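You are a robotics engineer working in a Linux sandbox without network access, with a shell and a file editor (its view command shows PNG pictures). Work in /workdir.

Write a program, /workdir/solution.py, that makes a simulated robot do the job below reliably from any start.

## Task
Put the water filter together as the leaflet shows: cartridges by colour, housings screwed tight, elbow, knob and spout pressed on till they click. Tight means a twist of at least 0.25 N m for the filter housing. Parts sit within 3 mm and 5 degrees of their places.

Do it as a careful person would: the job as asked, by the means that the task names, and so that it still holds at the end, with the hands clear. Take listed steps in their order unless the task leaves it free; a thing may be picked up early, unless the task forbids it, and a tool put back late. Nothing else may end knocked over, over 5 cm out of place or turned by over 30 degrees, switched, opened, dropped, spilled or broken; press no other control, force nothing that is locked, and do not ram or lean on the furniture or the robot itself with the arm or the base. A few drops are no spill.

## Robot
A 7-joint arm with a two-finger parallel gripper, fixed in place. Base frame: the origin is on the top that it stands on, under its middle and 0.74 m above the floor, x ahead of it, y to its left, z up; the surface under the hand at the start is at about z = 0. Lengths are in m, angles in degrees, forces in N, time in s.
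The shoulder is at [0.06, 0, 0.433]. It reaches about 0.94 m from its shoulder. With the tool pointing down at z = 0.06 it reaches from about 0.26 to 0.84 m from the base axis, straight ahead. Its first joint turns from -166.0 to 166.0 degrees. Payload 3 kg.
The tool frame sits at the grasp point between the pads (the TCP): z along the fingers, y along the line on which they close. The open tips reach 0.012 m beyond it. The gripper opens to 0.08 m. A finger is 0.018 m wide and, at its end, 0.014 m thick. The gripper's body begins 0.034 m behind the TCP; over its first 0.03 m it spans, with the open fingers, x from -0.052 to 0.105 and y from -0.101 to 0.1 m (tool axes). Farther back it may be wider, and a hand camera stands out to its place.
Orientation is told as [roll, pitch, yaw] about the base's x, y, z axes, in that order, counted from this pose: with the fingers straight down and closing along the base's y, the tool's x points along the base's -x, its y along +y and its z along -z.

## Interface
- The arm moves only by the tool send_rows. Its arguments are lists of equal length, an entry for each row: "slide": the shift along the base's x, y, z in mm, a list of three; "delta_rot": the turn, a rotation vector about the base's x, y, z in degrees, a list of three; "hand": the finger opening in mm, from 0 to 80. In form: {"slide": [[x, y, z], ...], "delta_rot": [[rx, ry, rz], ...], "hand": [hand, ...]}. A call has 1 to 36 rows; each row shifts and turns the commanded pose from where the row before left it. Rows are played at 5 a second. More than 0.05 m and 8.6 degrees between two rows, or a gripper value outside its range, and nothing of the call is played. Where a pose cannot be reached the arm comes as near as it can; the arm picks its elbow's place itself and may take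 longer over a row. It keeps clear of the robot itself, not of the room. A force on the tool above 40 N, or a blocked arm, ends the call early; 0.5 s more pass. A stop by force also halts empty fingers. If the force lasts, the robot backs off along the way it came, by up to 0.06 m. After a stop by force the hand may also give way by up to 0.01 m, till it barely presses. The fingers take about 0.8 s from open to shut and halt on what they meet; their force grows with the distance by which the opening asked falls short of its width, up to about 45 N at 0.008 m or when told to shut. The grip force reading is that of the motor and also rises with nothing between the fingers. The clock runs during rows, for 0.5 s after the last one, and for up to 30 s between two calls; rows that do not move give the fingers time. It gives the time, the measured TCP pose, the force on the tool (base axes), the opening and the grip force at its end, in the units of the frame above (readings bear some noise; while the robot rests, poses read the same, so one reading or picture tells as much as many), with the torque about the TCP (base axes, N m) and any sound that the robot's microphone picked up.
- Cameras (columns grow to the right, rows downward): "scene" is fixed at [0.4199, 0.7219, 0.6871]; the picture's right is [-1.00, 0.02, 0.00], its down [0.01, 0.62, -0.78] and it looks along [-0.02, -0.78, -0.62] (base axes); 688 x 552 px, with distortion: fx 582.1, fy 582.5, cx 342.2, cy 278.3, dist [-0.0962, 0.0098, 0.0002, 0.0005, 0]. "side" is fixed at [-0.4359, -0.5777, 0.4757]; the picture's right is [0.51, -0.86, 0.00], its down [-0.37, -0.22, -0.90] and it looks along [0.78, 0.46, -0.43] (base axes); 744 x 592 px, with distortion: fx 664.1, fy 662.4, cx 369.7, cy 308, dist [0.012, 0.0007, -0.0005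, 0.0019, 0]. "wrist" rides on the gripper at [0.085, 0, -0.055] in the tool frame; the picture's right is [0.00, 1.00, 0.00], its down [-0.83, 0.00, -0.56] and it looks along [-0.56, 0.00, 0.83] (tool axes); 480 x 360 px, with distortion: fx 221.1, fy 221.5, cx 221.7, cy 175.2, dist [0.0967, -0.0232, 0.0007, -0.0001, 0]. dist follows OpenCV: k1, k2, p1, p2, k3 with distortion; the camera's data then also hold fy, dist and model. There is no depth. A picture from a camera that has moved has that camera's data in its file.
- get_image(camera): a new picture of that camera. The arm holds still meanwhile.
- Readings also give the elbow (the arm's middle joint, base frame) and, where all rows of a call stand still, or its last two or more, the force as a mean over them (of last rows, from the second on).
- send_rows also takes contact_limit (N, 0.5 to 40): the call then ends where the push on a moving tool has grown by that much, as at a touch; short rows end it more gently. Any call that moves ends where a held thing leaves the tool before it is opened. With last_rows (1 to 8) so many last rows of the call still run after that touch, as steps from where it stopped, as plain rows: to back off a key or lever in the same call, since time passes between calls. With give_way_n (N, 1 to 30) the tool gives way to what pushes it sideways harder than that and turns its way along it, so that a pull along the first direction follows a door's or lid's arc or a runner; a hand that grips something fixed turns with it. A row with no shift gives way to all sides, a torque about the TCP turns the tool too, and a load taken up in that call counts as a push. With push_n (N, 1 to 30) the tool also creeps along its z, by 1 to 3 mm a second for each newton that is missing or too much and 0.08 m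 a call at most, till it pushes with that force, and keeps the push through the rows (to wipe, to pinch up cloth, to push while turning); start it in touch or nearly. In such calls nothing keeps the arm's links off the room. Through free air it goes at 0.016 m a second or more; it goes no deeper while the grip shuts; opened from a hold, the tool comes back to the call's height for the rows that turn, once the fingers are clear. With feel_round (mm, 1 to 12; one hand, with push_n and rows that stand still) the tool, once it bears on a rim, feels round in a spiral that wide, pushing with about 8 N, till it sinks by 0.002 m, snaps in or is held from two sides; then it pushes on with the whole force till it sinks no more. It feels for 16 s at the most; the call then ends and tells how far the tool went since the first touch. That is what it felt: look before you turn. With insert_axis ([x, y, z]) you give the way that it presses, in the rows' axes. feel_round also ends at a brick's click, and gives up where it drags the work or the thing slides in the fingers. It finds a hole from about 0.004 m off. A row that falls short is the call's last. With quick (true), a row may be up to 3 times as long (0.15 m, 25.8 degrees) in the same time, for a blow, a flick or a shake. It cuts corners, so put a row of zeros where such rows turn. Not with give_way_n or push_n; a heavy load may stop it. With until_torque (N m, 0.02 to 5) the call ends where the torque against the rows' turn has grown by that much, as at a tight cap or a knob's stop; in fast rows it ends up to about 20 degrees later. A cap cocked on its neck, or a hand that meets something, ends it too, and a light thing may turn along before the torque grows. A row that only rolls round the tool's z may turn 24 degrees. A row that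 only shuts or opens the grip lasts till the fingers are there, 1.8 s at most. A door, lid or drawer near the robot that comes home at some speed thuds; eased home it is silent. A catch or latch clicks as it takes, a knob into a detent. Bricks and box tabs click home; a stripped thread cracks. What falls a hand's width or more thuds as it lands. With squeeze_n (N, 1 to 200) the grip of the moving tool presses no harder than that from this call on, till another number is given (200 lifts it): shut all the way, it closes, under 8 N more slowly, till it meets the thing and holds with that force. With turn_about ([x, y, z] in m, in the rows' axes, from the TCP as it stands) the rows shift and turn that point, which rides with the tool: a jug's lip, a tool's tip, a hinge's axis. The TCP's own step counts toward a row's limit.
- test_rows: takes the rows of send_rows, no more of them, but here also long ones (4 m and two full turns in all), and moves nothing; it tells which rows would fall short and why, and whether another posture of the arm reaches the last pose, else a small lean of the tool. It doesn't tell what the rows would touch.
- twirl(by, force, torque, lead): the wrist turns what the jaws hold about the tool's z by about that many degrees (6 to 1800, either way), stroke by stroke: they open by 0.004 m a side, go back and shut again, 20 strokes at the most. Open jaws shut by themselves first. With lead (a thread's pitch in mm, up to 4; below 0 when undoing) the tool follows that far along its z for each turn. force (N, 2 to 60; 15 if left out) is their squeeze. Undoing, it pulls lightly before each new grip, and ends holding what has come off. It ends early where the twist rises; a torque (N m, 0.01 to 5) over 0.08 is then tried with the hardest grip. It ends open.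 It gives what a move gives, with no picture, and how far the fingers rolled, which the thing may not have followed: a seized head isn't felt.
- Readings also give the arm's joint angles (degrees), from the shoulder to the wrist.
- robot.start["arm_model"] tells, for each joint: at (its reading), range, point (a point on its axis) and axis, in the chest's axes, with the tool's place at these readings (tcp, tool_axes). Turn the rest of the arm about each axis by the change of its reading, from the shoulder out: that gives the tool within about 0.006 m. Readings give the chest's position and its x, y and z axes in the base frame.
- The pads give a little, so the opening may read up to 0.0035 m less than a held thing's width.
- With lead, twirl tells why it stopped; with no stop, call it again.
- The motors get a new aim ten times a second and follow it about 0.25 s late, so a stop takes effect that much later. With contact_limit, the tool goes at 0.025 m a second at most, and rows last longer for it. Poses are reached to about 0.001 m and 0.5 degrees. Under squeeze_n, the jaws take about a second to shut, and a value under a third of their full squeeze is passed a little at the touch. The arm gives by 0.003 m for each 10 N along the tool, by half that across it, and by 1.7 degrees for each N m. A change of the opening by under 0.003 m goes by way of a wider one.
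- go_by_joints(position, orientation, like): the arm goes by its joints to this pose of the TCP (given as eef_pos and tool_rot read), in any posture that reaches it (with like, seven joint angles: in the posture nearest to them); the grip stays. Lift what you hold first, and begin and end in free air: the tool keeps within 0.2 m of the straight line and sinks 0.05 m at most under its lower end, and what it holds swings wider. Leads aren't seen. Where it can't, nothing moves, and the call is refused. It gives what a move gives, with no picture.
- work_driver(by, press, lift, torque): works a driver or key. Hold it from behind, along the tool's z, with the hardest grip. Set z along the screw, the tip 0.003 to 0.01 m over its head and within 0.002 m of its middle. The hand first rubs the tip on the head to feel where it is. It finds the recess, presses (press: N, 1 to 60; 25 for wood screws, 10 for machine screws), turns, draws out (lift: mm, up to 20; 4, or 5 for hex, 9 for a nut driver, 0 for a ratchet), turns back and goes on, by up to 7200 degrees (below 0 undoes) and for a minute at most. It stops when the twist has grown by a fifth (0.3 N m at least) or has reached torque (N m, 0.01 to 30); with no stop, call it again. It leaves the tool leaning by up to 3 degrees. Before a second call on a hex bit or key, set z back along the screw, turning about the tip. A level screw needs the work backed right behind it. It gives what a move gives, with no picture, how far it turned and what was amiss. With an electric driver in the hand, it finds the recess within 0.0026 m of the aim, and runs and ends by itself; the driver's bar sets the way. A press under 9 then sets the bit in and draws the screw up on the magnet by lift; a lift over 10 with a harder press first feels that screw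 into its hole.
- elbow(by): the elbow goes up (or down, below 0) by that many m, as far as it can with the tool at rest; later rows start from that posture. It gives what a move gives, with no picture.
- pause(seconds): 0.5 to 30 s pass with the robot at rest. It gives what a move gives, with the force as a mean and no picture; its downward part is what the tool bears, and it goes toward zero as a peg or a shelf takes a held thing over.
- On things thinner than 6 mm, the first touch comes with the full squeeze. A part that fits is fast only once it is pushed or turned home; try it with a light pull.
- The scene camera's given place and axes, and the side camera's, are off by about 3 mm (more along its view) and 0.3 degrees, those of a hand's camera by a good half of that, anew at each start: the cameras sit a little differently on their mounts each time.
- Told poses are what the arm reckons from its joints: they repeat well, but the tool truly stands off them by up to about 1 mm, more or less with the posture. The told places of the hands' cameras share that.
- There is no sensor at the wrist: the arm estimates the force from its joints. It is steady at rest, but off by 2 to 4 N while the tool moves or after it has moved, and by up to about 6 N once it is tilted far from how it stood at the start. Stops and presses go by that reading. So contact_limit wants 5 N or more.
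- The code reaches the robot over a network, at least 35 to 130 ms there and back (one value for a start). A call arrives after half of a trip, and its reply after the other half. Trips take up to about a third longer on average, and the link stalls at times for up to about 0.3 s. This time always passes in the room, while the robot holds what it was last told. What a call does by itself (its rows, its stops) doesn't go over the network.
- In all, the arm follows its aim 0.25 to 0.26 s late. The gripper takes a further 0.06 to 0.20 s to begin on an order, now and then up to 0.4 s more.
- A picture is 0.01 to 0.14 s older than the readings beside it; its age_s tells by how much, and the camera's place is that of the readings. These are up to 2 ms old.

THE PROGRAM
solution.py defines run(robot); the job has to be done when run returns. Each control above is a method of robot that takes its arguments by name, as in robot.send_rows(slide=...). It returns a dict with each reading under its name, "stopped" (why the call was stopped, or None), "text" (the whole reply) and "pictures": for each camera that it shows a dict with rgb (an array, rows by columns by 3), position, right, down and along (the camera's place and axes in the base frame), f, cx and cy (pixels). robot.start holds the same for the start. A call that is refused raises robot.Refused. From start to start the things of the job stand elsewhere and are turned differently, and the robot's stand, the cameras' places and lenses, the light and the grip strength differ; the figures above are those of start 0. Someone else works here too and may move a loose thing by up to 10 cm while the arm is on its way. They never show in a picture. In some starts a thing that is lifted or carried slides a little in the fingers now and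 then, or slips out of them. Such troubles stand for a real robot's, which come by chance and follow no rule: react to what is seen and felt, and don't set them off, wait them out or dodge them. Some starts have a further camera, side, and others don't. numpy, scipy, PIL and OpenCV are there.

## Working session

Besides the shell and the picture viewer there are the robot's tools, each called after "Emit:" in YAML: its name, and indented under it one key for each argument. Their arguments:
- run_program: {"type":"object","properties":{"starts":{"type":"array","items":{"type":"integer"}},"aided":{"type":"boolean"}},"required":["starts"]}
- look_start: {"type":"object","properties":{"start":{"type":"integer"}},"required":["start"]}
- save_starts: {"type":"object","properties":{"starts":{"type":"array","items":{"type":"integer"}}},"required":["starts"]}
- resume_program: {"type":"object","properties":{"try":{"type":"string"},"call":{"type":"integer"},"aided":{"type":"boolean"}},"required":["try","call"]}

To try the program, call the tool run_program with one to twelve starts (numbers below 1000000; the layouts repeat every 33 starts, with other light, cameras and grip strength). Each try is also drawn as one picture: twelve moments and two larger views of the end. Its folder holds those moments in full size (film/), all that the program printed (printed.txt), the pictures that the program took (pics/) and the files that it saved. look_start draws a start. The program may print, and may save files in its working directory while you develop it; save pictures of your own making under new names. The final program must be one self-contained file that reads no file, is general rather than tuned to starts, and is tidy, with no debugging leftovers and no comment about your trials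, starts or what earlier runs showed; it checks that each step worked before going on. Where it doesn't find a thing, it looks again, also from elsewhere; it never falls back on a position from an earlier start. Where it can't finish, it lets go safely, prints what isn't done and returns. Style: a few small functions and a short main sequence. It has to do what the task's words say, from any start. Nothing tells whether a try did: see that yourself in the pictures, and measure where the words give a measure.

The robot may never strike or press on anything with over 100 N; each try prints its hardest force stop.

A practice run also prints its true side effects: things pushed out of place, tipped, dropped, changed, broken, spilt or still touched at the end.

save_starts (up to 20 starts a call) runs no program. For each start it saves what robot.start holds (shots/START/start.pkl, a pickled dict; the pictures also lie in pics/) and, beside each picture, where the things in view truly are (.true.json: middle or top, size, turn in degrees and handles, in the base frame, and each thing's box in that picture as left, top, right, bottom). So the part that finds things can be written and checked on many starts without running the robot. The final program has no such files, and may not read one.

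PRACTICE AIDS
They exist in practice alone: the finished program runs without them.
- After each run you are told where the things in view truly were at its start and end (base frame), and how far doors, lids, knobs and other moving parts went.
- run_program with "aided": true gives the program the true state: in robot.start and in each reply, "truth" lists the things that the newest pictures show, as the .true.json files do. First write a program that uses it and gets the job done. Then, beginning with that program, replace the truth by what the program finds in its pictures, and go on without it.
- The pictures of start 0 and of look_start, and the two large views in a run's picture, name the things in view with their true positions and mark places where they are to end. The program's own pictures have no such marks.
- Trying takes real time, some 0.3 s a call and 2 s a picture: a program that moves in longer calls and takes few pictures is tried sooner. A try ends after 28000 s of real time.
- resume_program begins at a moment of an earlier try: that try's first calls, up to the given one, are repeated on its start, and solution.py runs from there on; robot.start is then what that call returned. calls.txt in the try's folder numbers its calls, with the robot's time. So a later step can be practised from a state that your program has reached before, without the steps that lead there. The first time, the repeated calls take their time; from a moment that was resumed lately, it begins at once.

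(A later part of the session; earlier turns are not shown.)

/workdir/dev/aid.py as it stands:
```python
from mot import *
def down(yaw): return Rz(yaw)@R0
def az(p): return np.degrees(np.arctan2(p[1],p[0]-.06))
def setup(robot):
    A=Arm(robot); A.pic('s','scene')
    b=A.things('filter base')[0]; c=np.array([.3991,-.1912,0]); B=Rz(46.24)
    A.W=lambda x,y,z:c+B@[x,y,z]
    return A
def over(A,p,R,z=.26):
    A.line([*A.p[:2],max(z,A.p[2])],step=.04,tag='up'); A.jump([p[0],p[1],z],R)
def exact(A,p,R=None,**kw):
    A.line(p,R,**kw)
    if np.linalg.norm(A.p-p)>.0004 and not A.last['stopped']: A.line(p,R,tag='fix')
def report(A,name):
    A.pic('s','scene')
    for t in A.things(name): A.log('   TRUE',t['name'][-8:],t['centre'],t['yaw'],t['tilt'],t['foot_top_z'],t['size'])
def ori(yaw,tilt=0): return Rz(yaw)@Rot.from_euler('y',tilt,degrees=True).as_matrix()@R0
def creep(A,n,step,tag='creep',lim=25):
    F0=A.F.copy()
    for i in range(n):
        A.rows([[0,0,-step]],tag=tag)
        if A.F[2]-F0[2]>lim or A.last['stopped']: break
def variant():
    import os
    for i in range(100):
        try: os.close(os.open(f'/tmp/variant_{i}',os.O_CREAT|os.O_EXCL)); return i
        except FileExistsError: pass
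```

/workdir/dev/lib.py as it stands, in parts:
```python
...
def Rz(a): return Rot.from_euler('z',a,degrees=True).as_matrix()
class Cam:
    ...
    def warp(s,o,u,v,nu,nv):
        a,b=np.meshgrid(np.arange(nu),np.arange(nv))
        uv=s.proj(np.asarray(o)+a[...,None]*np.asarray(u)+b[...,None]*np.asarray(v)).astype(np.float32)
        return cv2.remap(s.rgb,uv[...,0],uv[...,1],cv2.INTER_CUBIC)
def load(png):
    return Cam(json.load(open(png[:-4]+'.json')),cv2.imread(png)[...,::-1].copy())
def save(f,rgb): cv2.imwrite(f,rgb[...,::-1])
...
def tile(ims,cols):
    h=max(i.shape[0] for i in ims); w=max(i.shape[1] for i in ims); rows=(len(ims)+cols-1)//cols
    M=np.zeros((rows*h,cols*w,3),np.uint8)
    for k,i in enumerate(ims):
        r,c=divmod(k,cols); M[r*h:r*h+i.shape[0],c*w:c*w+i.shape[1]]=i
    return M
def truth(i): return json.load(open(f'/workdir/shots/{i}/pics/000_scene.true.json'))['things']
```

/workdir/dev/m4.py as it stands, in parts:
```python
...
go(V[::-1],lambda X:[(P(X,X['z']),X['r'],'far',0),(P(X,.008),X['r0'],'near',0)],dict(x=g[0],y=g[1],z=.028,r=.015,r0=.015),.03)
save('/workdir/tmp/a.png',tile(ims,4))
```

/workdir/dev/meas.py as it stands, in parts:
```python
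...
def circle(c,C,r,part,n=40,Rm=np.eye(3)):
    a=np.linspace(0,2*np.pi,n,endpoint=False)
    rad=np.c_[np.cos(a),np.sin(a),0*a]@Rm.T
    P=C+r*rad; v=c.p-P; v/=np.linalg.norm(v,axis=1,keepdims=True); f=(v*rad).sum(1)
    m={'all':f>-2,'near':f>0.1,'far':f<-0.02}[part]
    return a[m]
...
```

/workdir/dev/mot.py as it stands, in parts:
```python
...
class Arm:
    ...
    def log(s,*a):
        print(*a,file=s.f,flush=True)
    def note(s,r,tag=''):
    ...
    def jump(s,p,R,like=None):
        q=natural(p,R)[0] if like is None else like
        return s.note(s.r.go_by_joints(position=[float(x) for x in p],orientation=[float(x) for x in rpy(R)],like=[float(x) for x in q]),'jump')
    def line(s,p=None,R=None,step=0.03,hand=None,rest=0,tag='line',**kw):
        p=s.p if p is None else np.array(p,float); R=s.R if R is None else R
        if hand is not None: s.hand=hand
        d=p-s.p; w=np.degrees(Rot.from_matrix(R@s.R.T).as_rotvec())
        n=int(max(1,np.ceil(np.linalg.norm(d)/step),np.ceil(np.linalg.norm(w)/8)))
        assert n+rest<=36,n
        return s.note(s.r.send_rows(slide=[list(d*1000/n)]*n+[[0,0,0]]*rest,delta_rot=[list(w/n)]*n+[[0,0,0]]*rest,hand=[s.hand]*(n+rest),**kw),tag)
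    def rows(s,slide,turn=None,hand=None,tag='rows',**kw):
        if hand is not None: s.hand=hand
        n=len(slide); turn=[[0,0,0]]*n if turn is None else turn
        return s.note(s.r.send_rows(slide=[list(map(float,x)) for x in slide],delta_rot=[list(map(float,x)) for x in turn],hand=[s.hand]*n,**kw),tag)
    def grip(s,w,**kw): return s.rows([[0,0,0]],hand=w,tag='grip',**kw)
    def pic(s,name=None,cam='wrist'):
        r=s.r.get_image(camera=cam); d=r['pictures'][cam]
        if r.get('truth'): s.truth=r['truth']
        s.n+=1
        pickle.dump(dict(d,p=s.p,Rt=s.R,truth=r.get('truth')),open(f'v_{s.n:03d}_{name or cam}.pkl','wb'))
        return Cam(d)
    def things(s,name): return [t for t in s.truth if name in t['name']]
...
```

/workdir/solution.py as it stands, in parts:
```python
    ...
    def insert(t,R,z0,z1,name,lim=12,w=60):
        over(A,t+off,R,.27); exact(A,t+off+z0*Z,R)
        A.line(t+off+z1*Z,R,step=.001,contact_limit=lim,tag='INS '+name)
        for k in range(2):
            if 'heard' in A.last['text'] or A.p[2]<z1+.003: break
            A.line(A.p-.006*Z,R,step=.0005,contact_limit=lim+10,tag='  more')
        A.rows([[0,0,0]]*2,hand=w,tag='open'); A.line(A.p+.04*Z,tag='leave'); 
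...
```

```bash
cd /workdir; python3 -c "
import json
for t in json.load(open('shots/1/pics/000_scene.true.json'))['things']: print(t)
"; cat tmp/lay.py
```

```text
{'name': 'filter base', 'centre': [0.4, -0.191, 0.032], 'size': [0.35, 0.116, 0.064], 'yaw': 46.0, 'tilt': 0, 'foot_top_z': [0.0, 0.064], 'box': [266, 235, 390, 357]}
{'name': 'housing seal', 'centre': [0.037, -0.222, 0.018], 'size': [0.057, 0.057, 0.004], 'yaw': -138.0, 'tilt': 0, 'foot_top_z': [0.016, 0.021], 'box': [468, 240, 488, 246]}
{'name': 'white sediment cartridge', 'centre': [0.608, -0.033, 0.048], 'size': [0.04, 0.04, 0.096], 'yaw': 156.0, 'tilt': 0, 'foot_top_z': [0.0, 0.096], 'box': [229, 327, 260, 383]}
{'name': 'cartridge stopper', 'centre': [0.247, -0.393, 0.012], 'size': [0.032, 0.032, 0.024], 'yaw': -5.0, 'tilt': 0, 'foot_top_z': [0.0, 0.024], 'box': [362, 222, 375, 233]}
{'name': 'housing seal', 'centre': [0.097, -0.289, 0.018], 'size': [0.057, 0.057, 0.004], 'yaw': -138.0, 'tilt': 0, 'foot_top_z': [0.016, 0.021], 'box': [431, 229, 456, 244]}
{'name': 'black carbon cartridge', 'centre': [0.633, 0.058, 0.048], 'size': [0.04, 0.04, 0.096], 'yaw': -162.0, 'tilt': 0, 'foot_top_z': [0.0, 0.096], 'box': [222, 369, 257, 429]}
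{'name': 'cartridge stopper', 'centre': [0.246, -0.573, 0.012], 'size': [0.032, 0.032, 0.024], 'yaw': 1.0, 'tilt': 0, 'foot_top_z': [0.0, 0.024], 'box': [339, 189, 350, 199]}
{'name': 'housing seal', 'centre': [0.156, -0.357, 0.018], 'size': [0.057, 0.057, 0.004], 'yaw': -138.0, 'tilt': 0, 'foot_top_z': [0.016, 0.021], 'box': [397, 219, 420, 233]}
{'name': 'orange ceramic cartridge', 'centre': [0.376, 0.097, 0.048], 'size': [0.04, 0.04, 0.096], 'yaw': -55.0, 'tilt': 0, 'foot_top_z': [0.0, 0.096], 'box': [389, 347, 419, 405]}
{'name': 'cartridge stopper', 'centre': [0.017, -0.558, 0.012], 'size': [0.032, 0.032, 0.024], 'yaw': -143.0, 'tilt': 0, 'foot_top_z': [0.0, 0.024], 'box': [418, 179, 429, 188]}
{'name': 'inlet screen', 'centre': [0.27, -0.12, 0.014], 'size': [0.022, 0.022, 0.028], 'yaw': -92.0, 'tilt': 0, 'foot_top_z': [0.0, 0.028], 'box': [401, 290, 412, 304]}
{'name': 'filter housing', 'centre': [0.429, 0.255, 0.065], 'size': [0.058, 0.058, 0.129], 'yaw': -166.0, 'tilt': 0, 'foot_top_z': [0.0, 0.129], 'box': [391, 420, 442, 507]}
{'name': 'filter housing', 'centre': [0.528, 0.112, 0.065], 'size': [0.058, 0.058, 0.129], 'yaw': -107.0, 'tilt': 0, 'foot_top_z': [0.0, 0.129], 'box': [295, 362, 335, 444]}
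{'name': 'filter housing', 'centre': [0.711, 0.015, 0.065], 'size': [0.058, 0.058, 0.129], 'yaw': 128.0, 'tilt': 0, 'foot_top_z': [0.0, 0.129], 'box': [159, 345, 210, 426]}
{'name': 'inlet elbow', 'centre': [-0.044, -0.472, 0.018], 'size': [0.032, 0.05, 0.036], 'yaw': 50.0, 'tilt': 0, 'foot_top_z': [0.0, 0.036], 'box': [448, 184, 468, 200]}
{'name': 'swan neck spout', 'centre': [0.099, -0.428, 0.102], 'size': [0.019, 0.088, 0.174], 'yaw': 131.0, 'tilt': 3, 'foot_top_z': [0.013, 0.191], 'box': [413, 145, 429, 198]}
import json,pickle,numpy as np,glob
for i in range(33):
    s=pickle.load(open(f'shots/{i}/start.pkl','rb'))
    T={}
    th=json.load(open(f'shots/{i}/pics/000_scene.true.json'))['things']
    print('---',i,'eef',s['eef_pos'],s['tool_rot'],list(s['pictures']),'scene',s['pictures']['scene']['position'],s['pictures']['wrist']['rgb'].shape,s['pictures']['wrist']['f'], s['chest position'])
    print('   ', ' | '.join(f"{t['name'].split()[-1][:4] if 'cartridge'!=t['name'].split()[-1] else t['name'][:3]} {t['centre'][0]:.2f},{t['centre'][1]:.2f},{t['foot_top_z'][0]:.3f}"+(f" y{t['yaw']:.0f}" if t['name'] in('filter base','inlet elbow','swan neck spout') else '') for t in th if 'seal' not in t['name']))
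```

```bash
cd /workdir; cat > tmp/m2.py <<'E'
import sys; sys.path.insert(0,'dev')
from lib import *
ims=[]
for i in map(int,sys.argv[1:]):
    s=pickle.load(open(f'shots/{i}/start.pkl','rb'))
    im=cv2.resize(s['pictures']['scene']['rgb'],(600,480),interpolation=cv2.INTER_AREA)
    cv2.putText(im,str(i),(4,18),0,.7,(255,255,0),2); ims.append(im)
save('tmp/a.png',tile(ims,3))
E
python3 tmp/m2.py 0 1 2 3 9 12 14 20 25
```

```text
(no output)
```

View /workdir/tmp/a.png

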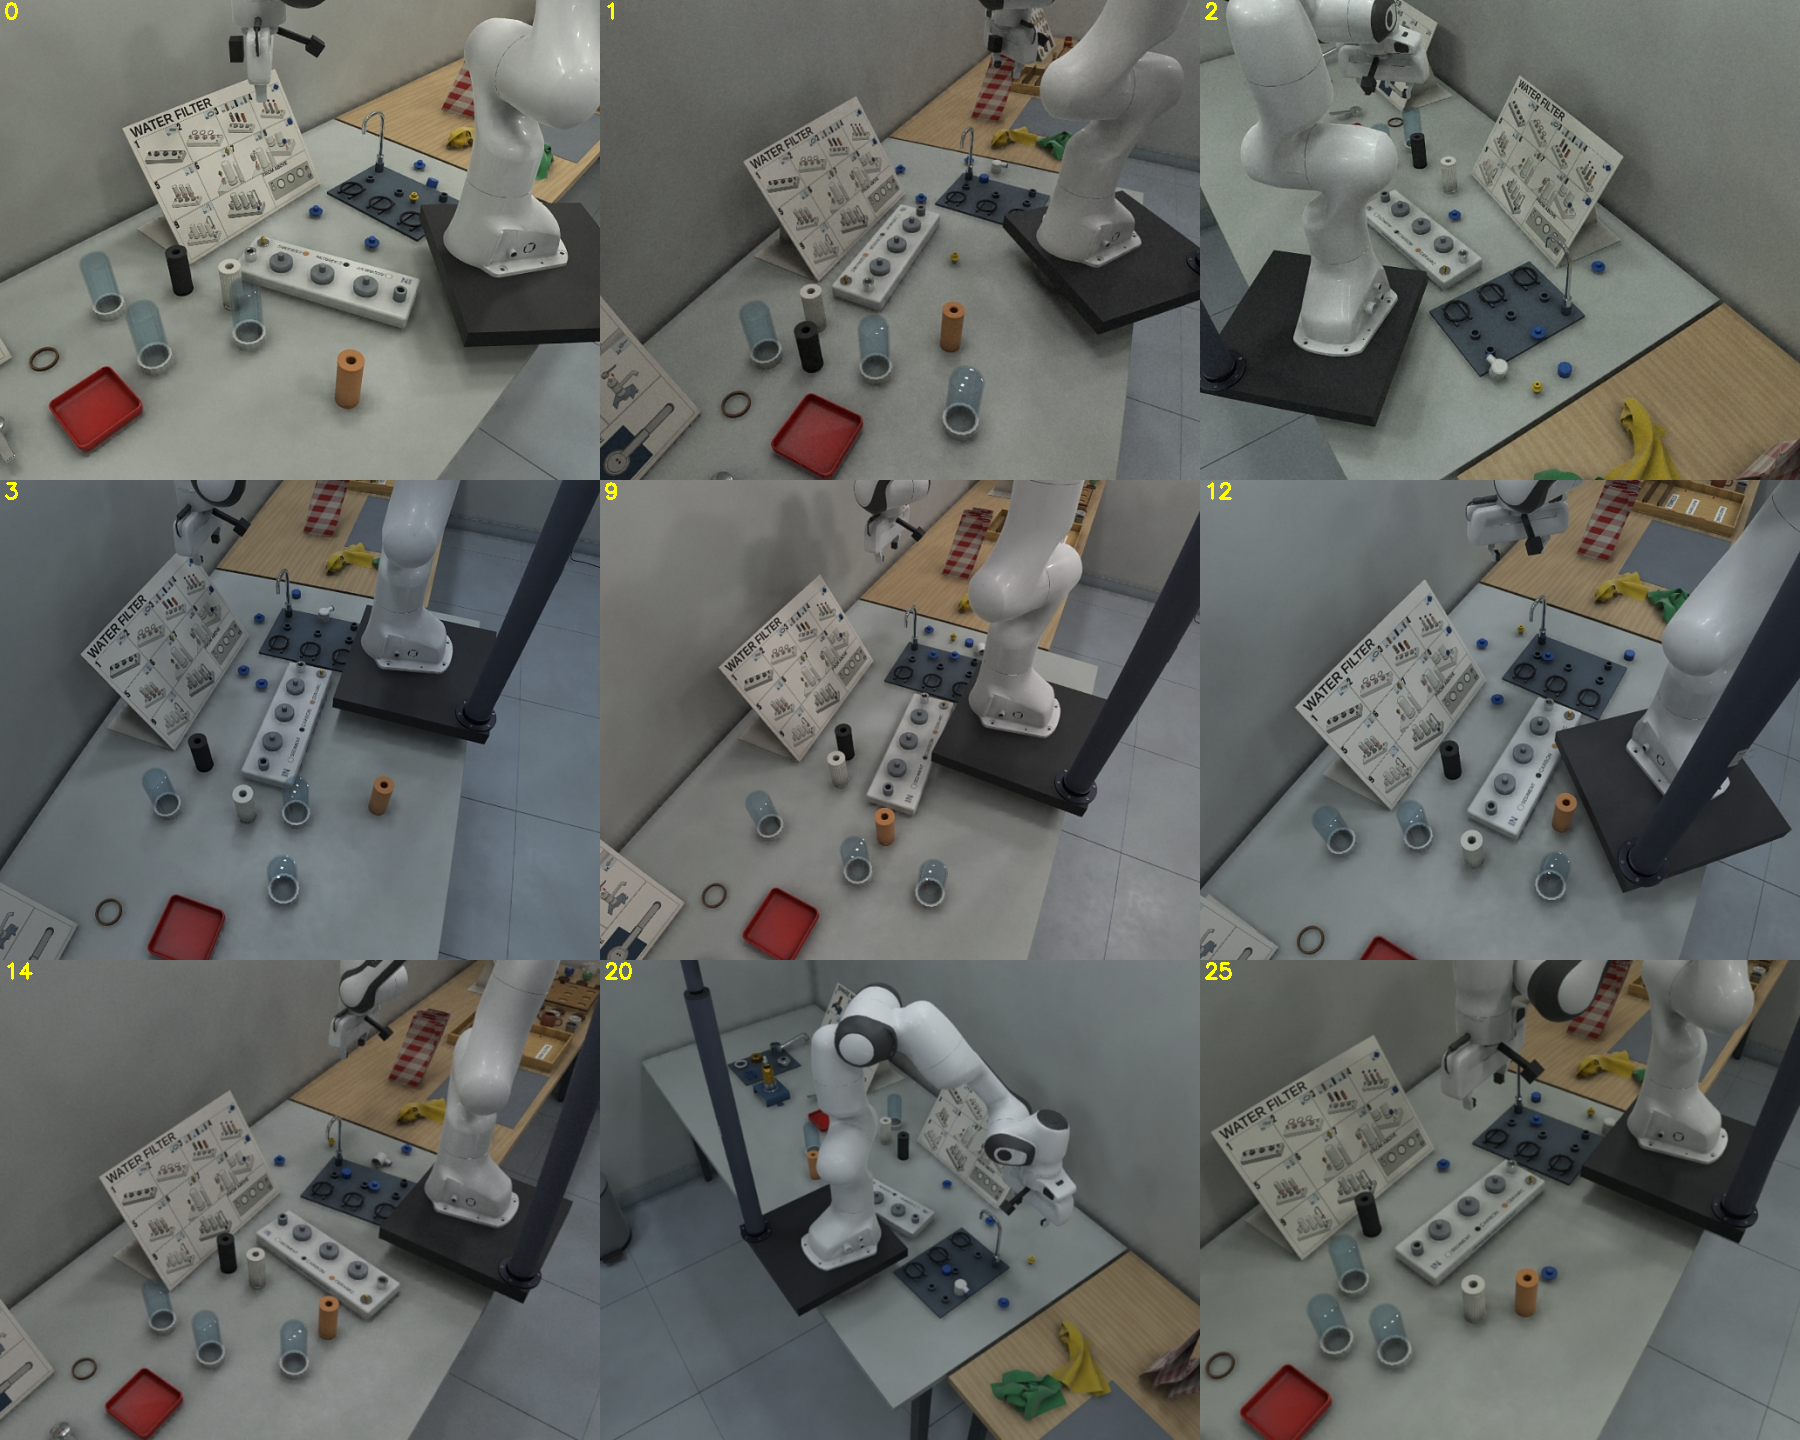

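```bash
cd /workdir; cat > tmp/m3.py <<'E'
import sys; sys.path.insert(0,'dev')
from lib import *
def matframe(i):
    T=truth(i); S=np.array([t['centre'] for t in T if 'seal' in t['name']]); sp=[t for t in T if 'spout' in t['name']]
    yaw=[t['yaw'] for t in T if 'seal' in t['name']][0]
    return S,yaw,sp
if __name__=='__main__':
    ims=[]
    for i in map(int,sys.argv[1:]):
        S,yaw,sp=matframe(i)
        s=pickle.load(open(f'shots/{i}/start.pkl','rb')); c=Cam(s['pictures']['scene'])
        o=S.mean(0)*[1,1,0]; u=S[-1]-S[0]; u/=np.linalg.norm(u); v=np.array([-u[1],u[0],0])
        k=.003
        im=c.warp(o+.7*u+1.1*v,-v*k,-u*k,550,400)
        for t in truth(i):
            d=np.array(t['centre'])-o; cv2.circle(im,(int((1.1-d@v)/k),int((.7-d@u)/k)),3,(255,0,0),1)
        d=np.array([.06,0,0])-o; cv2.circle(im,(int((1.1-d@v)/k),int((.7-d@u)/k)),6,(0,255,0),2)
        cv2.putText(im,f'{i} {len(S)}',(4,18),0,.7,(255,255,0),2); ims.append(im)
    save('tmp/a.png',tile(ims,3))
E
python3 tmp/m3.py 0 1 2 3 9 12 14 16 25; python3 - <<'E'
import sys; sys.path.insert(0,'/workdir/dev')
from lib import *
for i in range(33):
    names={}
    for cam in('scene','side','wrist'):
        try: T=json.load(open(f'/workdir/shots/{i}/pics/000_{cam}.true.json'))['things']
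        except: continue
        names[cam]=len(T)
    print(i,names,end='; ')
E
```

```text
0 {'scene': 16, 'side': 16, 'wrist': 16}; 1 {'scene': 16, 'side': 16, 'wrist': 16}; 2 {'scene': 16, 'side': 16, 'wrist': 16}; 3 {'scene': 16, 'side': 16, 'wrist': 16}; 4 {'scene': 16, 'side': 16, 'wrist': 16}; 5 {'scene': 16, 'side': 16, 'wrist': 16}; 6 {'scene': 16, 'side': 16, 'wrist': 16}; 7 {'scene': 16, 'side': 16, 'wrist': 16}; 8 {'scene': 16, 'side': 16, 'wrist': 16}; 9 {'scene': 16, 'side': 16, 'wrist': 16}; 10 {'scene': 16, 'side': 16, 'wrist': 16}; 11 {'scene': 16, 'side': 16, 'wrist': 16}; 12 {'scene': 16, 'side': 16, 'wrist': 16}; 13 {'scene': 16, 'side': 16, 'wrist': 16}; 14 {'scene': 16, 'side': 16, 'wrist': 16}; 15 {'scene': 16, 'side': 16, 'wrist': 16}; 16 {'scene': 16, 'side': 16, 'wrist': 16}; 17 {'scene': 16, 'side': 16, 'wrist': 16}; 18 {'scene': 16, 'side': 16, 'wrist': 16}; 19 {'scene': 16, 'side': 16, 'wrist': 16}; 20 {'scene': 16, 'side': 16, 'wrist': 16}; 21 {'scene': 16, 'side': 16, 'wrist': 16}; 22 {'scene': 16, 'side': 16, 'wrist': 16}; 23 {'scene': 16, 'side': 16, 'wrist': 16}; 24 {'scene': 16, 'side': 16, 'wrist': 16}; 25 {'scene': 16, 'side': 16, 'wrist': 16}; 26 {'scene': 16, 'side': 16, 'wrist': 16}; 27 {'scene': 16, 'side': 16, 'wrist': 16}; 28 {'scene': 16, 'side': 16, 'wrist': 16}; 29 {'scene': 16, 'side': 16, 'wrist': 16}; 30 {'scene': 16, 'side': 16, 'wrist': 16}; 31 {'scene': 16, 'side': 16, 'wrist': 16}; 32 {'scene': 16, 'side': 16, 'wrist': 16}; 
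```

View /workdir/tmp/a.png

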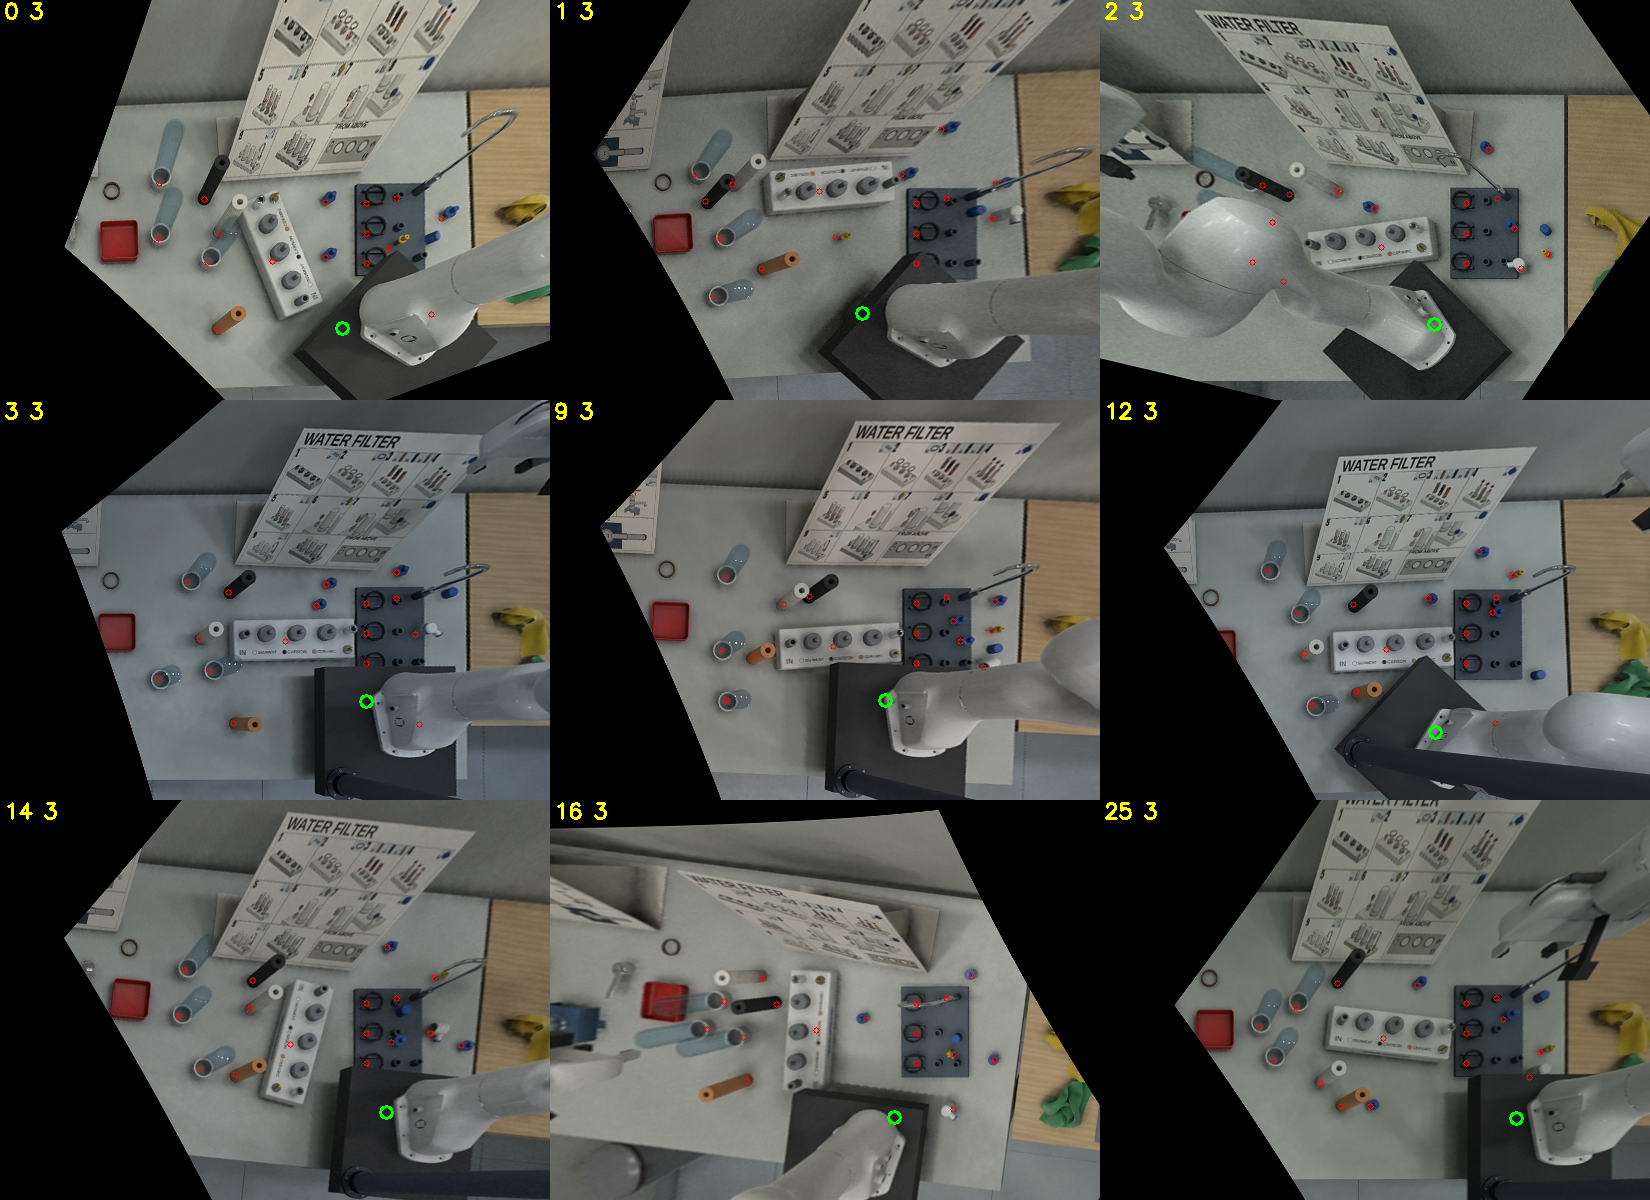

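```bash
cd /workdir; python3 - <<'E'
import sys; sys.path.insert(0,'/workdir/dev')
from lib import *
for i in range(33):
    T=truth(i); b=T[0]; B=Rz(b['yaw']); c=np.array(b['centre'])
    r=lambda p:int(1000*np.hypot(p[0]-.06,p[1]))
    tg=[r(c+B@[x,y,0]) for x,y in[(-.15,.012),(-.086,.014),(0,.014),(.086,.014),(.15,-.034),(.15,.02)]]
    g=lambda n:sorted(r(t['centre']) for t in T if t['name'].endswith(n))
    print(i,tg,'seal',g('seal')[0],'cart',g('cartridge')[::2],'stop',g('stopper')[::2],'hous',g('housing')[::2],'scr',g('screen')[0],'elb',g('elbow')[0],'sp',g('spout')[0])
E
cat runs/009_start1/calls.txt | head -5; cat runs/009_start1/printed.txt | tail -5
```

```text
0 [174, 223, 297, 375, 424, 438] seal 210 cart [372, 568] stop [219, 447] hous [450, 700] scr 279 elb 272 sp 424
1 [368, 363, 376, 407, 480, 435] seal 223 cart [330, 575] stop [435, 602] hous [448, 651] scr 241 elb 483 sp 429
2 [381, 339, 292, 266, 215, 269] seal 205 cart [472, 583] stop [374, 549] hous [573, 665] scr 399 elb 309 sp 420
3 [436, 381, 311, 250, 175, 223] seal 115 cart [402, 533] stop [325, 397] hous [478, 643] scr 172 elb 250 sp 323
4 [568, 528, 485, 454, 488, 434] seal 179 cart [619, 734] stop [364, 448] hous [725, 819] scr 195 elb 250 sp 312
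5 [528, 468, 390, 316, 236, 270] seal 151 cart [418, 653] stop [409, 420] hous [697, 725] scr 399 elb 162 sp 310
6 [521, 480, 435, 403, 438, 385] seal 222 cart [558, 651] stop [339, 539] hous [665, 817] scr 319 elb 173 sp 341
7 [401, 353, 295, 253, 191, 244] seal 173 cart [281, 546] stop [295, 480] hous [517, 704] scr 448 elb 392 sp 386
8 [391, 347, 297, 266, 212, 266] seal 193 cart [395, 507] stop [371, 540] hous [456, 642] scr 413 elb 282 sp 408
9 [345, 294, 232, 191, 134, 188] seal 144 cart [385, 420] stop [286, 444] hous [476, 604] scr 379 elb 310 sp 357
10 [388, 344, 294, 264, 210, 264] seal 178 cart [364, 604] stop [385, 481] hous [499, 643] scr 298 elb 355 sp 375
11 [406, 358, 299, 257, 193, 246] seal 126 cart [266, 548] stop [313, 412] hous [431, 626] scr 347 elb 249 sp 340
12 [388, 346, 299, 273, 222, 276] seal 226 cart [264, 456] stop [397, 556] hous [375, 695] scr 526 elb 184 sp 442
13 [537, 485, 421, 366, 378, 328] seal 185 cart [479, 714] stop [214, 531] hous [574, 727] scr 438 elb 188 sp 374
14 [419, 378, 338, 317, 364, 310] seal 158 cart [465, 563] stop [211, 494] hous [576, 740] scr 427 elb 271 sp 343
15 [391, 343, 291, 257, 297, 243] seal 165 cart [445, 609] stop [268, 523] hous [561, 708] scr 277 elb 319 sp 377
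16 [280, 309, 360, 423, 449, 477] seal 176 cart [452, 576] stop [306, 481] hous [512, 617] scr 259 elb 179 sp 390
17 [451, 408, 357, 321, 260, 314] seal 173 cart [446, 585] stop [351, 442] hous [590, 643] scr 433 elb 299 sp 386
18 [459, 407, 341, 287, 213, 263] seal 182 cart [516, 568] stop [256, 455] hous [628, 685] scr 153 elb 313 sp 387
19 [384, 340, 289, 258, 204, 258] seal 205 cart [270, 486] stop [457, 618] hous [391, 613] scr 360 elb 377 sp 418
20 [201, 189, 208, 256, 335, 299] seal 178 cart [375, 524] stop [404, 439] hous [483, 620] scr 502 elb 325 sp 373
21 [360, 309, 248, 205, 144, 198] seal 153 cart [284, 464] stop [196, 418] hous [441, 561] scr 508 elb 363 sp 364
22 [246, 237, 253, 295, 372, 333] seal 224 cart [324, 514] stop [399, 458] hous [455, 596] scr 514 elb 342 sp 433
23 [359, 306, 242, 196, 133, 187] seal 160 cart [338, 583] stop [369, 472] hous [477, 707] scr 405 elb 330 sp 373
24 [314, 356, 423, 496, 575, 550] seal 171 cart [450, 673] stop [199, 370] hous [557, 761] scr 213 elb 247 sp 362
25 [607, 548, 469, 393, 314, 343] seal 221 cart [524, 671] stop [297, 495] hous [739, 817] scr 209 elb 128 sp 364
26 [607, 556, 491, 433, 356, 401] seal 221 cart [564, 803] stop [344, 472] hous [728, 849] scr 412 elb 192 sp 364
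27 [321, 275, 226, 204, 163, 215] seal 196 cart [282, 390] stop [335, 484] hous [374, 470] scr 304 elb 357 sp 403
28 [640, 580, 499, 421, 343, 368] seal 221 cart [553, 711] stop [266, 578] hous [724, 803] scr 335 elb 162 sp 364
29 [601, 542, 465, 391, 311, 344] seal 184 cart [531, 735] stop [388, 535] hous [662, 809] scr 248 elb 119 sp 314
30 [355, 316, 275, 257, 216, 268] seal 232 cart [334, 418] stop [389, 543] hous [367, 619] scr 618 elb 227 sp 444
31 [499, 440, 361, 288, 208, 243] seal 171 cart [592, 655] stop [314, 437] hous [661, 804] scr 300 elb 217 sp 362
32 [375, 341, 308, 297, 257, 310] seal 146 cart [278, 549] stop [310, 458] hous [446, 642] scr 524 elb 370 sp 357
1 0.1 s get_image
2 1.4 s send_rows
3 5.9 s go_by_joints
4 8.0 s send_rows
5 8.7 s send_rows
```

```bash
cd /workdir; cat > dev/kin2.py <<'E'
import numpy as np
SHOULDER=np.array([.06,0,.433]); FLIP=np.diag([-1.,1,-1])
LOW=np.array([-166,-101,-166,4,-166,-35,-211.]); HIGH=np.array([166,101,166,176,166,181,121.])
def turn(axis,deg):
    t=np.radians(deg); R=np.zeros(np.shape(t)+(3,3)); i,j=(axis+1)%3,(axis+2)%3
    R[...,axis,axis]=1; R[...,i,i]=R[...,j,j]=np.cos(t); R[...,j,i]=np.sin(t); R[...,i,j]=-np.sin(t)
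    return R
def mv(R,v): return (R@np.asarray(v,float)[...,None])[...,0]
def tr(R): return np.swapaxes(R,-1,-2)
UPPER=np.array([.0825,0,.316]); FORE=np.array([-.0825,0,.384]); WRIST=np.array([.088,0,-.207])
def links(q):
    q=np.moveaxis(np.asarray(q,float),-1,0)
    R1=turn(2,q[0]); R3=R1@turn(1,q[1])@turn(2,q[2]); R4=R3@turn(1,q[3]); R5=R4@turn(2,q[4]); R6=R5@turn(1,q[5]-180)
    E=SHOULDER+mv(R3,UPPER); W=E+mv(R4,FORE)
    return [(SHOULDER+0*E,R1),(E,R3),(W,R5),(W,R6),(W+mv(R6,WRIST),R6@turn(2,-q[6])@FLIP)]
def ik(p,R,q7,branch,back):
    R6=R@FLIP@turn(2,q7); w=mv(tr(R6),p-SHOULDER)-WRIST
    a,b=np.linalg.norm(UPPER),np.linalg.norm(FORE)
    with np.errstate(invalid='ignore'):
        q4=np.degrees(np.arccos(((w*w).sum(-1)-a*a-b*b)/(2*a*b))+np.arcsin(UPPER[0]/a)-np.arcsin(FORE[0]/b))
        v=mv(turn(1,-q4),UPPER)+FORE
        q6=np.degrees(np.arctan2(-w[...,0],w[...,2])+branch*np.arccos(v[...,2]/np.hypot(w[...,0],w[...,2])))
    u=mv(turn(1,q6),w); q5=np.degrees(np.arctan2(-u[...,1]*v[...,0],u[...,0]*v[...,0]))
    R3=R6@turn(1,-q6)@turn(2,-q5)@turn(1,-q4)
    q1=np.degrees(np.arctan2(back*R3[...,1,2],back*R3[...,0,2])); q2=back*np.degrees(np.arccos(np.clip(R3[...,2,2],-1,1)))
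    q3=np.degrees(np.arctan2(back*R3[...,2,1],-back*R3[...,2,0]))
    return np.stack(np.broadcast_arrays(q1,q2,q3,q4,q5,(q6+270)%360-90,q7),-1)
def postures(p,R):
    q7,br,bk=[x.ravel() for x in np.meshgrid(np.arange(-205,120,5.),[1,-1],[1,-1])]
    q=ik(np.array(p),R,q7,br,bk); m=np.minimum(q-LOW,HIGH-q).min(-1)
    ok=m>0
    return q[ok],m[ok],br[ok],bk[ok]
E
python3 - <<'E'
import sys; sys.path.insert(0,'/workdir/dev')
from kin2 import *; import kin,pickle
np.set_printoptions(precision=1,suppress=True,linewidth=150)
s=pickle.load(open('/workdir/shots/9/start.pkl','rb'))
print([j['range'] for j in s['arm_model']['joints']] if 'joints' in s['arm_model'] else s['arm_model'])
q=np.array([13.2,-17,-34.1,146.6,-12.7,48.3,-11.1]); p,R=links(q)[-1]; print(p*1000,kin.fk(q)[0]*1000)
for br in(1,-1):
  for bk in (1,-1): print(br,bk,ik(p,R,q[6],br,bk))
for z in(.06,.15,.226,.32):
  Q,m,br,bk=postures([.06+.19,0,z],turn(2,180)@FLIP); print(z)
  for a,b,c,d in zip(Q,m,br,bk):
    if abs(a[2])<90 and a[6]%15==0: print('  ',a,b.round(),c,d,(links(a)[1][0]*1000).round())
E
```

```text
{'at': [-29.61, 0.8, -0.12, 139.4, -0.02, 39.84, -29.75], 'range': [[-164.0, 164.0], [-99.0, 99.0], [-164.0, 164.0], [6.0, 174.0], [-164.0, 164.0], [-33.0, 179.0], [-209.0, 119.0]], 'point': [[0.06, 0.0, 0.0], [0.06, 0.0, 0.0], [0.0638, -0.0022, 0.316], [0.1355, -0.0431, 0.3149], [0.404, -0.1964, 0.0727], [0.404, -0.1964, 0.0727], [0.4803, -0.24, -0.0344]], 'axis': [[0.0, 0.0, 1.0], [0.494, 0.8694, 0.0], [0.0121, -0.0069, 0.9999], [0.4958, 0.8684, 0.0], [0.5559, -0.3174, -0.7682], [0.4956, 0.8686, -0.0003], [-0.0006, 0.0, -1.0]], 'slides': [False, False, False, False, False, False, False], 'tcp': [0.4803, -0.24, -0.1344], 'tool_axes': [[-1.0, -0.0007, 0.0006], [-0.0007, 1.0, 0.0], [-0.0006, 0.0, -1.0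]]}
[ 460.8 -152.3  352.9] [ 460.8 -152.3  352.9]
1 1 [ -26.8  153.2  176.7  146.6 -167.3  173.2  -11.1]
1 -1 [ 153.2 -153.2   -3.3  146.6 -167.3  173.2  -11.1]
-1 1 [-166.8   17.   145.9  146.6  -12.7   48.3  -11.1]
-1 -1 [ 13.2 -17.  -34.1 146.6 -12.7  48.3 -11.1]
0.06
   [-147.6   94.4   29.8  175.1 -150.2   90.1 -150. ] 1.0 1 1 [-179. -201.  338.]
   [-130.3   83.1   40.6  173.  -138.6   77.8 -135. ] 3.0 1 1 [-107. -280.  409.]
   [-112.    67.6   45.8  170.3 -130.8   61.  -120. ] 6.0 1 1 [  -3. -313.  500.]
   [ -92.3   52.    43.6  167.3 -127.8   43.5 -105. ] 9.0 1 1 [ 105. -288.  580.]
   [ -71.5   40.9   35.   164.4 -129.7   29.2  -90. ] 12.0 1 1 [ 187. -230.  628.]
   [ -52.2   35.1   24.3  161.6 -135.2   19.6  -75. ] 14.0 1 1 [ 236. -171.  648.]
   [ -36.5   32.8   15.3  159.1 -142.8   13.6  -60. ] 17.0 1 1 [ 264. -124.  656.]
   [ -24.5   32.     8.9  157.  -151.5    9.9  -45. ] 14.0 1 1 [281. -86. 658.]
   [ -15.    31.9    4.8  155.5 -160.8    7.7  -30. ] 5.0 1 1 [290. -55. 658.]
   [ 15.   31.9  -4.8 155.5 160.8   7.7  30. ] 5.0 1 1 [290.  55. 658.]
   [ 24.5  32.   -8.9 157.  151.5   9.9  45. ] 14.0 1 1 [281.  86. 658.]
   [ 36.5  32.8 -15.3 159.1 142.8  13.6  60. ] 17.0 1 1 [264. 124. 656.]
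   [ 52.2  35.1 -24.3 161.6 135.2  19.6  75. ] 14.0 1 1 [236. 171. 648.]
   [ 71.5  40.9 -35.  164.4 129.7  29.2  90. ] 12.0 1 1 [187. 230. 628.]
   [ 92.3  52.  -43.6 167.3 127.8  43.5 105. ] 9.0 1 1 [105. 288. 580.]
0.15
   [ -45.9    4.8   18.4  175.8 -102.6    1.5 -105. ] 0.0 1 1 [151. -57. 741.]
   [   7.8    7.2  -31.5  172.2 -113.4   -4.1  -90. ] 4.0 1 1 [174. -28. 738.]
   [  11.9    9.1  -32.4  168.9 -125.    -5.9  -75. ] 7.0 1 1 [185. -19. 734.]
   [  10.7   10.1  -27.7  166.1 -136.4   -6.8  -60. ] 10.0 1 1 [192. -14. 731.]
   [   8.4   10.8  -21.4  163.8 -147.5   -7.3  -45. ] 12.0 1 1 [198. -10. 729.]
   [   5.7   11.2  -14.5  162.1 -158.4   -7.6  -30. ] 8.0 1 1 [201.  -7. 727.]
   [ -5.7  11.2  14.5 162.1 158.4  -7.6  30. ] 8.0 1 1 [201.   7. 727.]
   [ -8.4  10.8  21.4 163.8 147.5  -7.3  45. ] 12.0 1 1 [198.  10. 729.]
   [-10.7  10.1  27.7 166.1 136.4  -6.8  60. ] 10.0 1 1 [192.  14. 731.]
   [-11.9   9.1  32.4 168.9 125.   -5.9  75. ] 7.0 1 1 [185.  19. 734.]
   [ -7.8   7.2  31.5 172.2 113.4  -4.1  90. ] 4.0 1 1 [174.  28. 738.]
   [ 45.9   4.8 -18.4 175.8 102.6   1.5 105. ] 0.0 1 1 [151.  57. 741.]
0.226
   [ -82.   -23.3   65.9  168.1 -133.9  -30.1  -60. ] 5.0 1 -1 [121. 104. 737.]
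   [ -74.5  -16.3   61.6  165.7 -146.   -26.2  -45. ] 9.0 1 -1 [116.  69. 747.]
   [ -63.6  -11.    54.7  163.9 -157.6  -24.1  -30. ] 8.0 1 -1 [114.  42. 752.]
   [ 63.6 -11.  -54.7 163.9 157.6 -24.1  30. ] 8.0 1 -1 [114. -42. 752.]
   [ 74.5 -16.3 -61.6 165.7 146.  -26.2  45. ] 9.0 1 -1 [116. -69. 747.]
   [ 82.  -23.3 -65.9 168.1 133.9 -30.1  60. ] 5.0 1 -1 [ 121. -104.  737.]
0.32
```

```bash
cd /workdir; sed -i 's/^LOW=.*/LOW=np.array([-164,-99,-164,6,-164,-33,-209.]); HIGH=np.array([164,99,164,174,164,179,119.])/' dev/kin2.py
cat > dev/aid2.py <<'E'
from aid import *
import kin2
def best(p,R):
    Q,m,br,bk=kin2.postures(p,R)
    if not len(Q): return None
    c=np.abs(Q[:,2])/30+np.maximum(0,12-m)/2+np.abs(Q[:,4])/100
    return Q[c.argmin()]
def hop(A,p,R,q=None):
    q=best(p,R) if q is None else q; q0=A.q.copy()
    n=int(np.ceil(np.abs(q-q0)[:6].max()/50+1e-3))
    for k in range(1,n+1):
        qq=q0+(q-q0)*k/n; pp,RR=kin2.links(qq)[-1]
        try: A.jump(pp,RR,qq); A.log('    want',np.round(qq),'got',np.round(A.q))
        except A.r.Refused as e: A.log('REFUSED',np.round(qq),str(e)[:200])
def over(A,p,R,z=.28):
    A.line([*A.p[:2],max(z,A.p[2])],step=.04,tag='up'); hop(A,[p[0],p[1],z],R)
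def test(A,slides,turns=None):
    r=A.r.test_rows(slide=[[float(x*1000) for x in s] for s in slides],delta_rot=[list(map(float,t)) for t in turns] if turns else [[0,0,0]]*len(slides),hand=[A.hand]*len(slides))
    A.log('TEST',np.round(slides,3).tolist(),turns,r['text'][:420].replace('\n','|'))
E
cat > solution.py <<'E'
import sys,time,traceback; sys.path.insert(0,'/workdir/dev')
from aid2 import *
Z=np.array([0,0,1.])
def near(A):
    b=A.things('filter base')[0]; c=np.array(b['centre'])*[1,1,0]; B=Rz(b['yaw']); W=lambda x,y,z:c+B@[x,y,z]
    t=W(.086,.014,0); R=down(az(t)+180); A.hand=60
    hop(A,t+[.12,0,.33],down(az(t)+180)); hop(A,t+.2*Z,R)
    for z in(.15,.1,.15,.2,.24,.27,.2,.145):
        A.line(t+z*Z,R); A.log('    q',np.round(A.q))
    for y in(40,-40,0): A.line(t+.145*Z,down(az(t)+180+y)); A.log('    q',np.round(A.q))
    u=Rz(az(t))@[1,0,0]
    for y in(0,45,90,-45,-90): test(A,[0*u,-.1*u],[[0,0,y],[0,0,0]])
    t=W(0,.014,0); R=down(b['yaw']+(0 if np.cos(np.radians(b['yaw']-az(t)))<0 else 180)); R=down(az(t)+180); A.hand=70
    A.line(t+.145*Z,R); A.log('    q',np.round(A.q)); exact(A,t+.047*Z,R); A.log('    q',np.round(A.q)); A.note(A.r.pause(seconds=1),'pause'); A.grip(0)
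    A.line(A.p+[.02,0,0],step=.004,rest=2,tag='drag'); A.line(A.p+.008*Z,step=.002,rest=3,tag='lift'); A.pic('lifted'); report(A,'base')
    A.line(A.p+[.04,0,0],step=.01,rest=2); A.line(A.p-.008*Z,step=.002,rest=2); A.grip(70); A.line(A.p+.1*Z); report(A,'base')
def small(A,v):
    W=A.W; off=v*.001*np.array([1.,0,0])
    def insert(t,R,z0,z1,name,lim=12,w=60):
        over(A,t+off,R,.3); exact(A,t+off+z0*Z,R); A.pic('pre'+name)
        A.line(t+off+z1*Z,R,step=.001,contact_limit=lim,tag='INS '+name)
        for k in range(2):
            if 'heard' in A.last['text'] or A.p[2]<z1+.003: break
            A.line(A.p-.006*Z,R,step=.0005,contact_limit=lim+10,tag='  more')
        A.rows([[0,0,0]]*2,hand=w,tag='open'); A.line(A.p+.04*Z,tag='leave'); A.pic('post'+name)
    s=np.array([.2688,-.120,0]); R=ori(150,-28); A.hand=30
    over(A,s,R); exact(A,s+.0315*Z,R); A.grip(0,squeeze_n=20); A.line(s+.07*Z,R); A.pic('held')
    insert(W(-.15,.012,0),ori(46.2,-28),.09,.064,'screen',8,25); report(A,'screen')
    u=Rz(49.5)@[0,1,0]; s=np.array([-.0374,-.4778,0])+.009*u; R=ori(49.5,-28); A.hand=70
    over(A,s,R); exact(A,s+.03*Z,R); A.grip(0,squeeze_n=200)
    insert(W(-.15,.021,0),ori(46.2,-28),.1,.07,'elbow',w=65); report(A,'elbow')
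    s=np.array([.0328,-.4256,0]); R=ori(-36,-25); A.hand=45
    over(A,s+[-.04,.03,0],R,.3); exact(A,s+.07*Z+[-.016,.012,0],R); exact(A,s+.027*Z,R); A.grip(0); A.line(s+.07*Z+[-.016,.012,0],R); A.line(s+.27*Z+[-.05,.04,0],R)
    insert(W(.15,-.034,0),ori(-100,-25),.072,.048,'knob',w=45)
    u=Rz(131.5)@[0,1,0]; s=np.array([.099,-.428,0])+.033*u+[-.001,0,0]; R=ori(41.5,3); A.hand=40
    over(A,s,R,.3); exact(A,s+.161*Z,R); A.grip(0); A.line(s+.21*Z,R,step=.005); A.pic('held'); report(A,'spout')
    insert(W(.15,.02,0),ori(46.2-90,0),.205,.171,'spout',w=45); A.line(A.p+.05*Z); A.pic('spout'); report(A,'spout')
    s=A.things('white')[0]['centre']; R=down(az(s)); A.hand=75
    over(A,s,R); exact(A,[s[0]-.0005,s[1],.08],R); A.grip(0,squeeze_n=25); A.line(A.p+.2*Z);A.line(W(0,.014,.3)+[-.03,.1,0])
    insert(W(0,.014,0),down(-44),.150,.126,'cart',8)
    s=A.things('stopper')[0]['centre']; R=down(az(s)); A.hand=50
    over(A,s,R); exact(A,[s[0]-.001,s[1],.028],R); A.grip(0,squeeze_n=20)
    insert(W(0,.014,0),down(-44),.178,.16,'stopper',8,40)
    report(A,'cart')
def run(robot):
    A=setup(robot)
    try:
        if abs(A.things('filter base')[0]['centre'][0]-.4)>.01: near(A)
        else:
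            v=[0,2,3.5][variant()]; A.log('variant',v); small(A,v)
    except Exception: A.log(traceback.format_exc()); print('crash')
E
rm -f /tmp/variant_*
```

```text
(no output)
```

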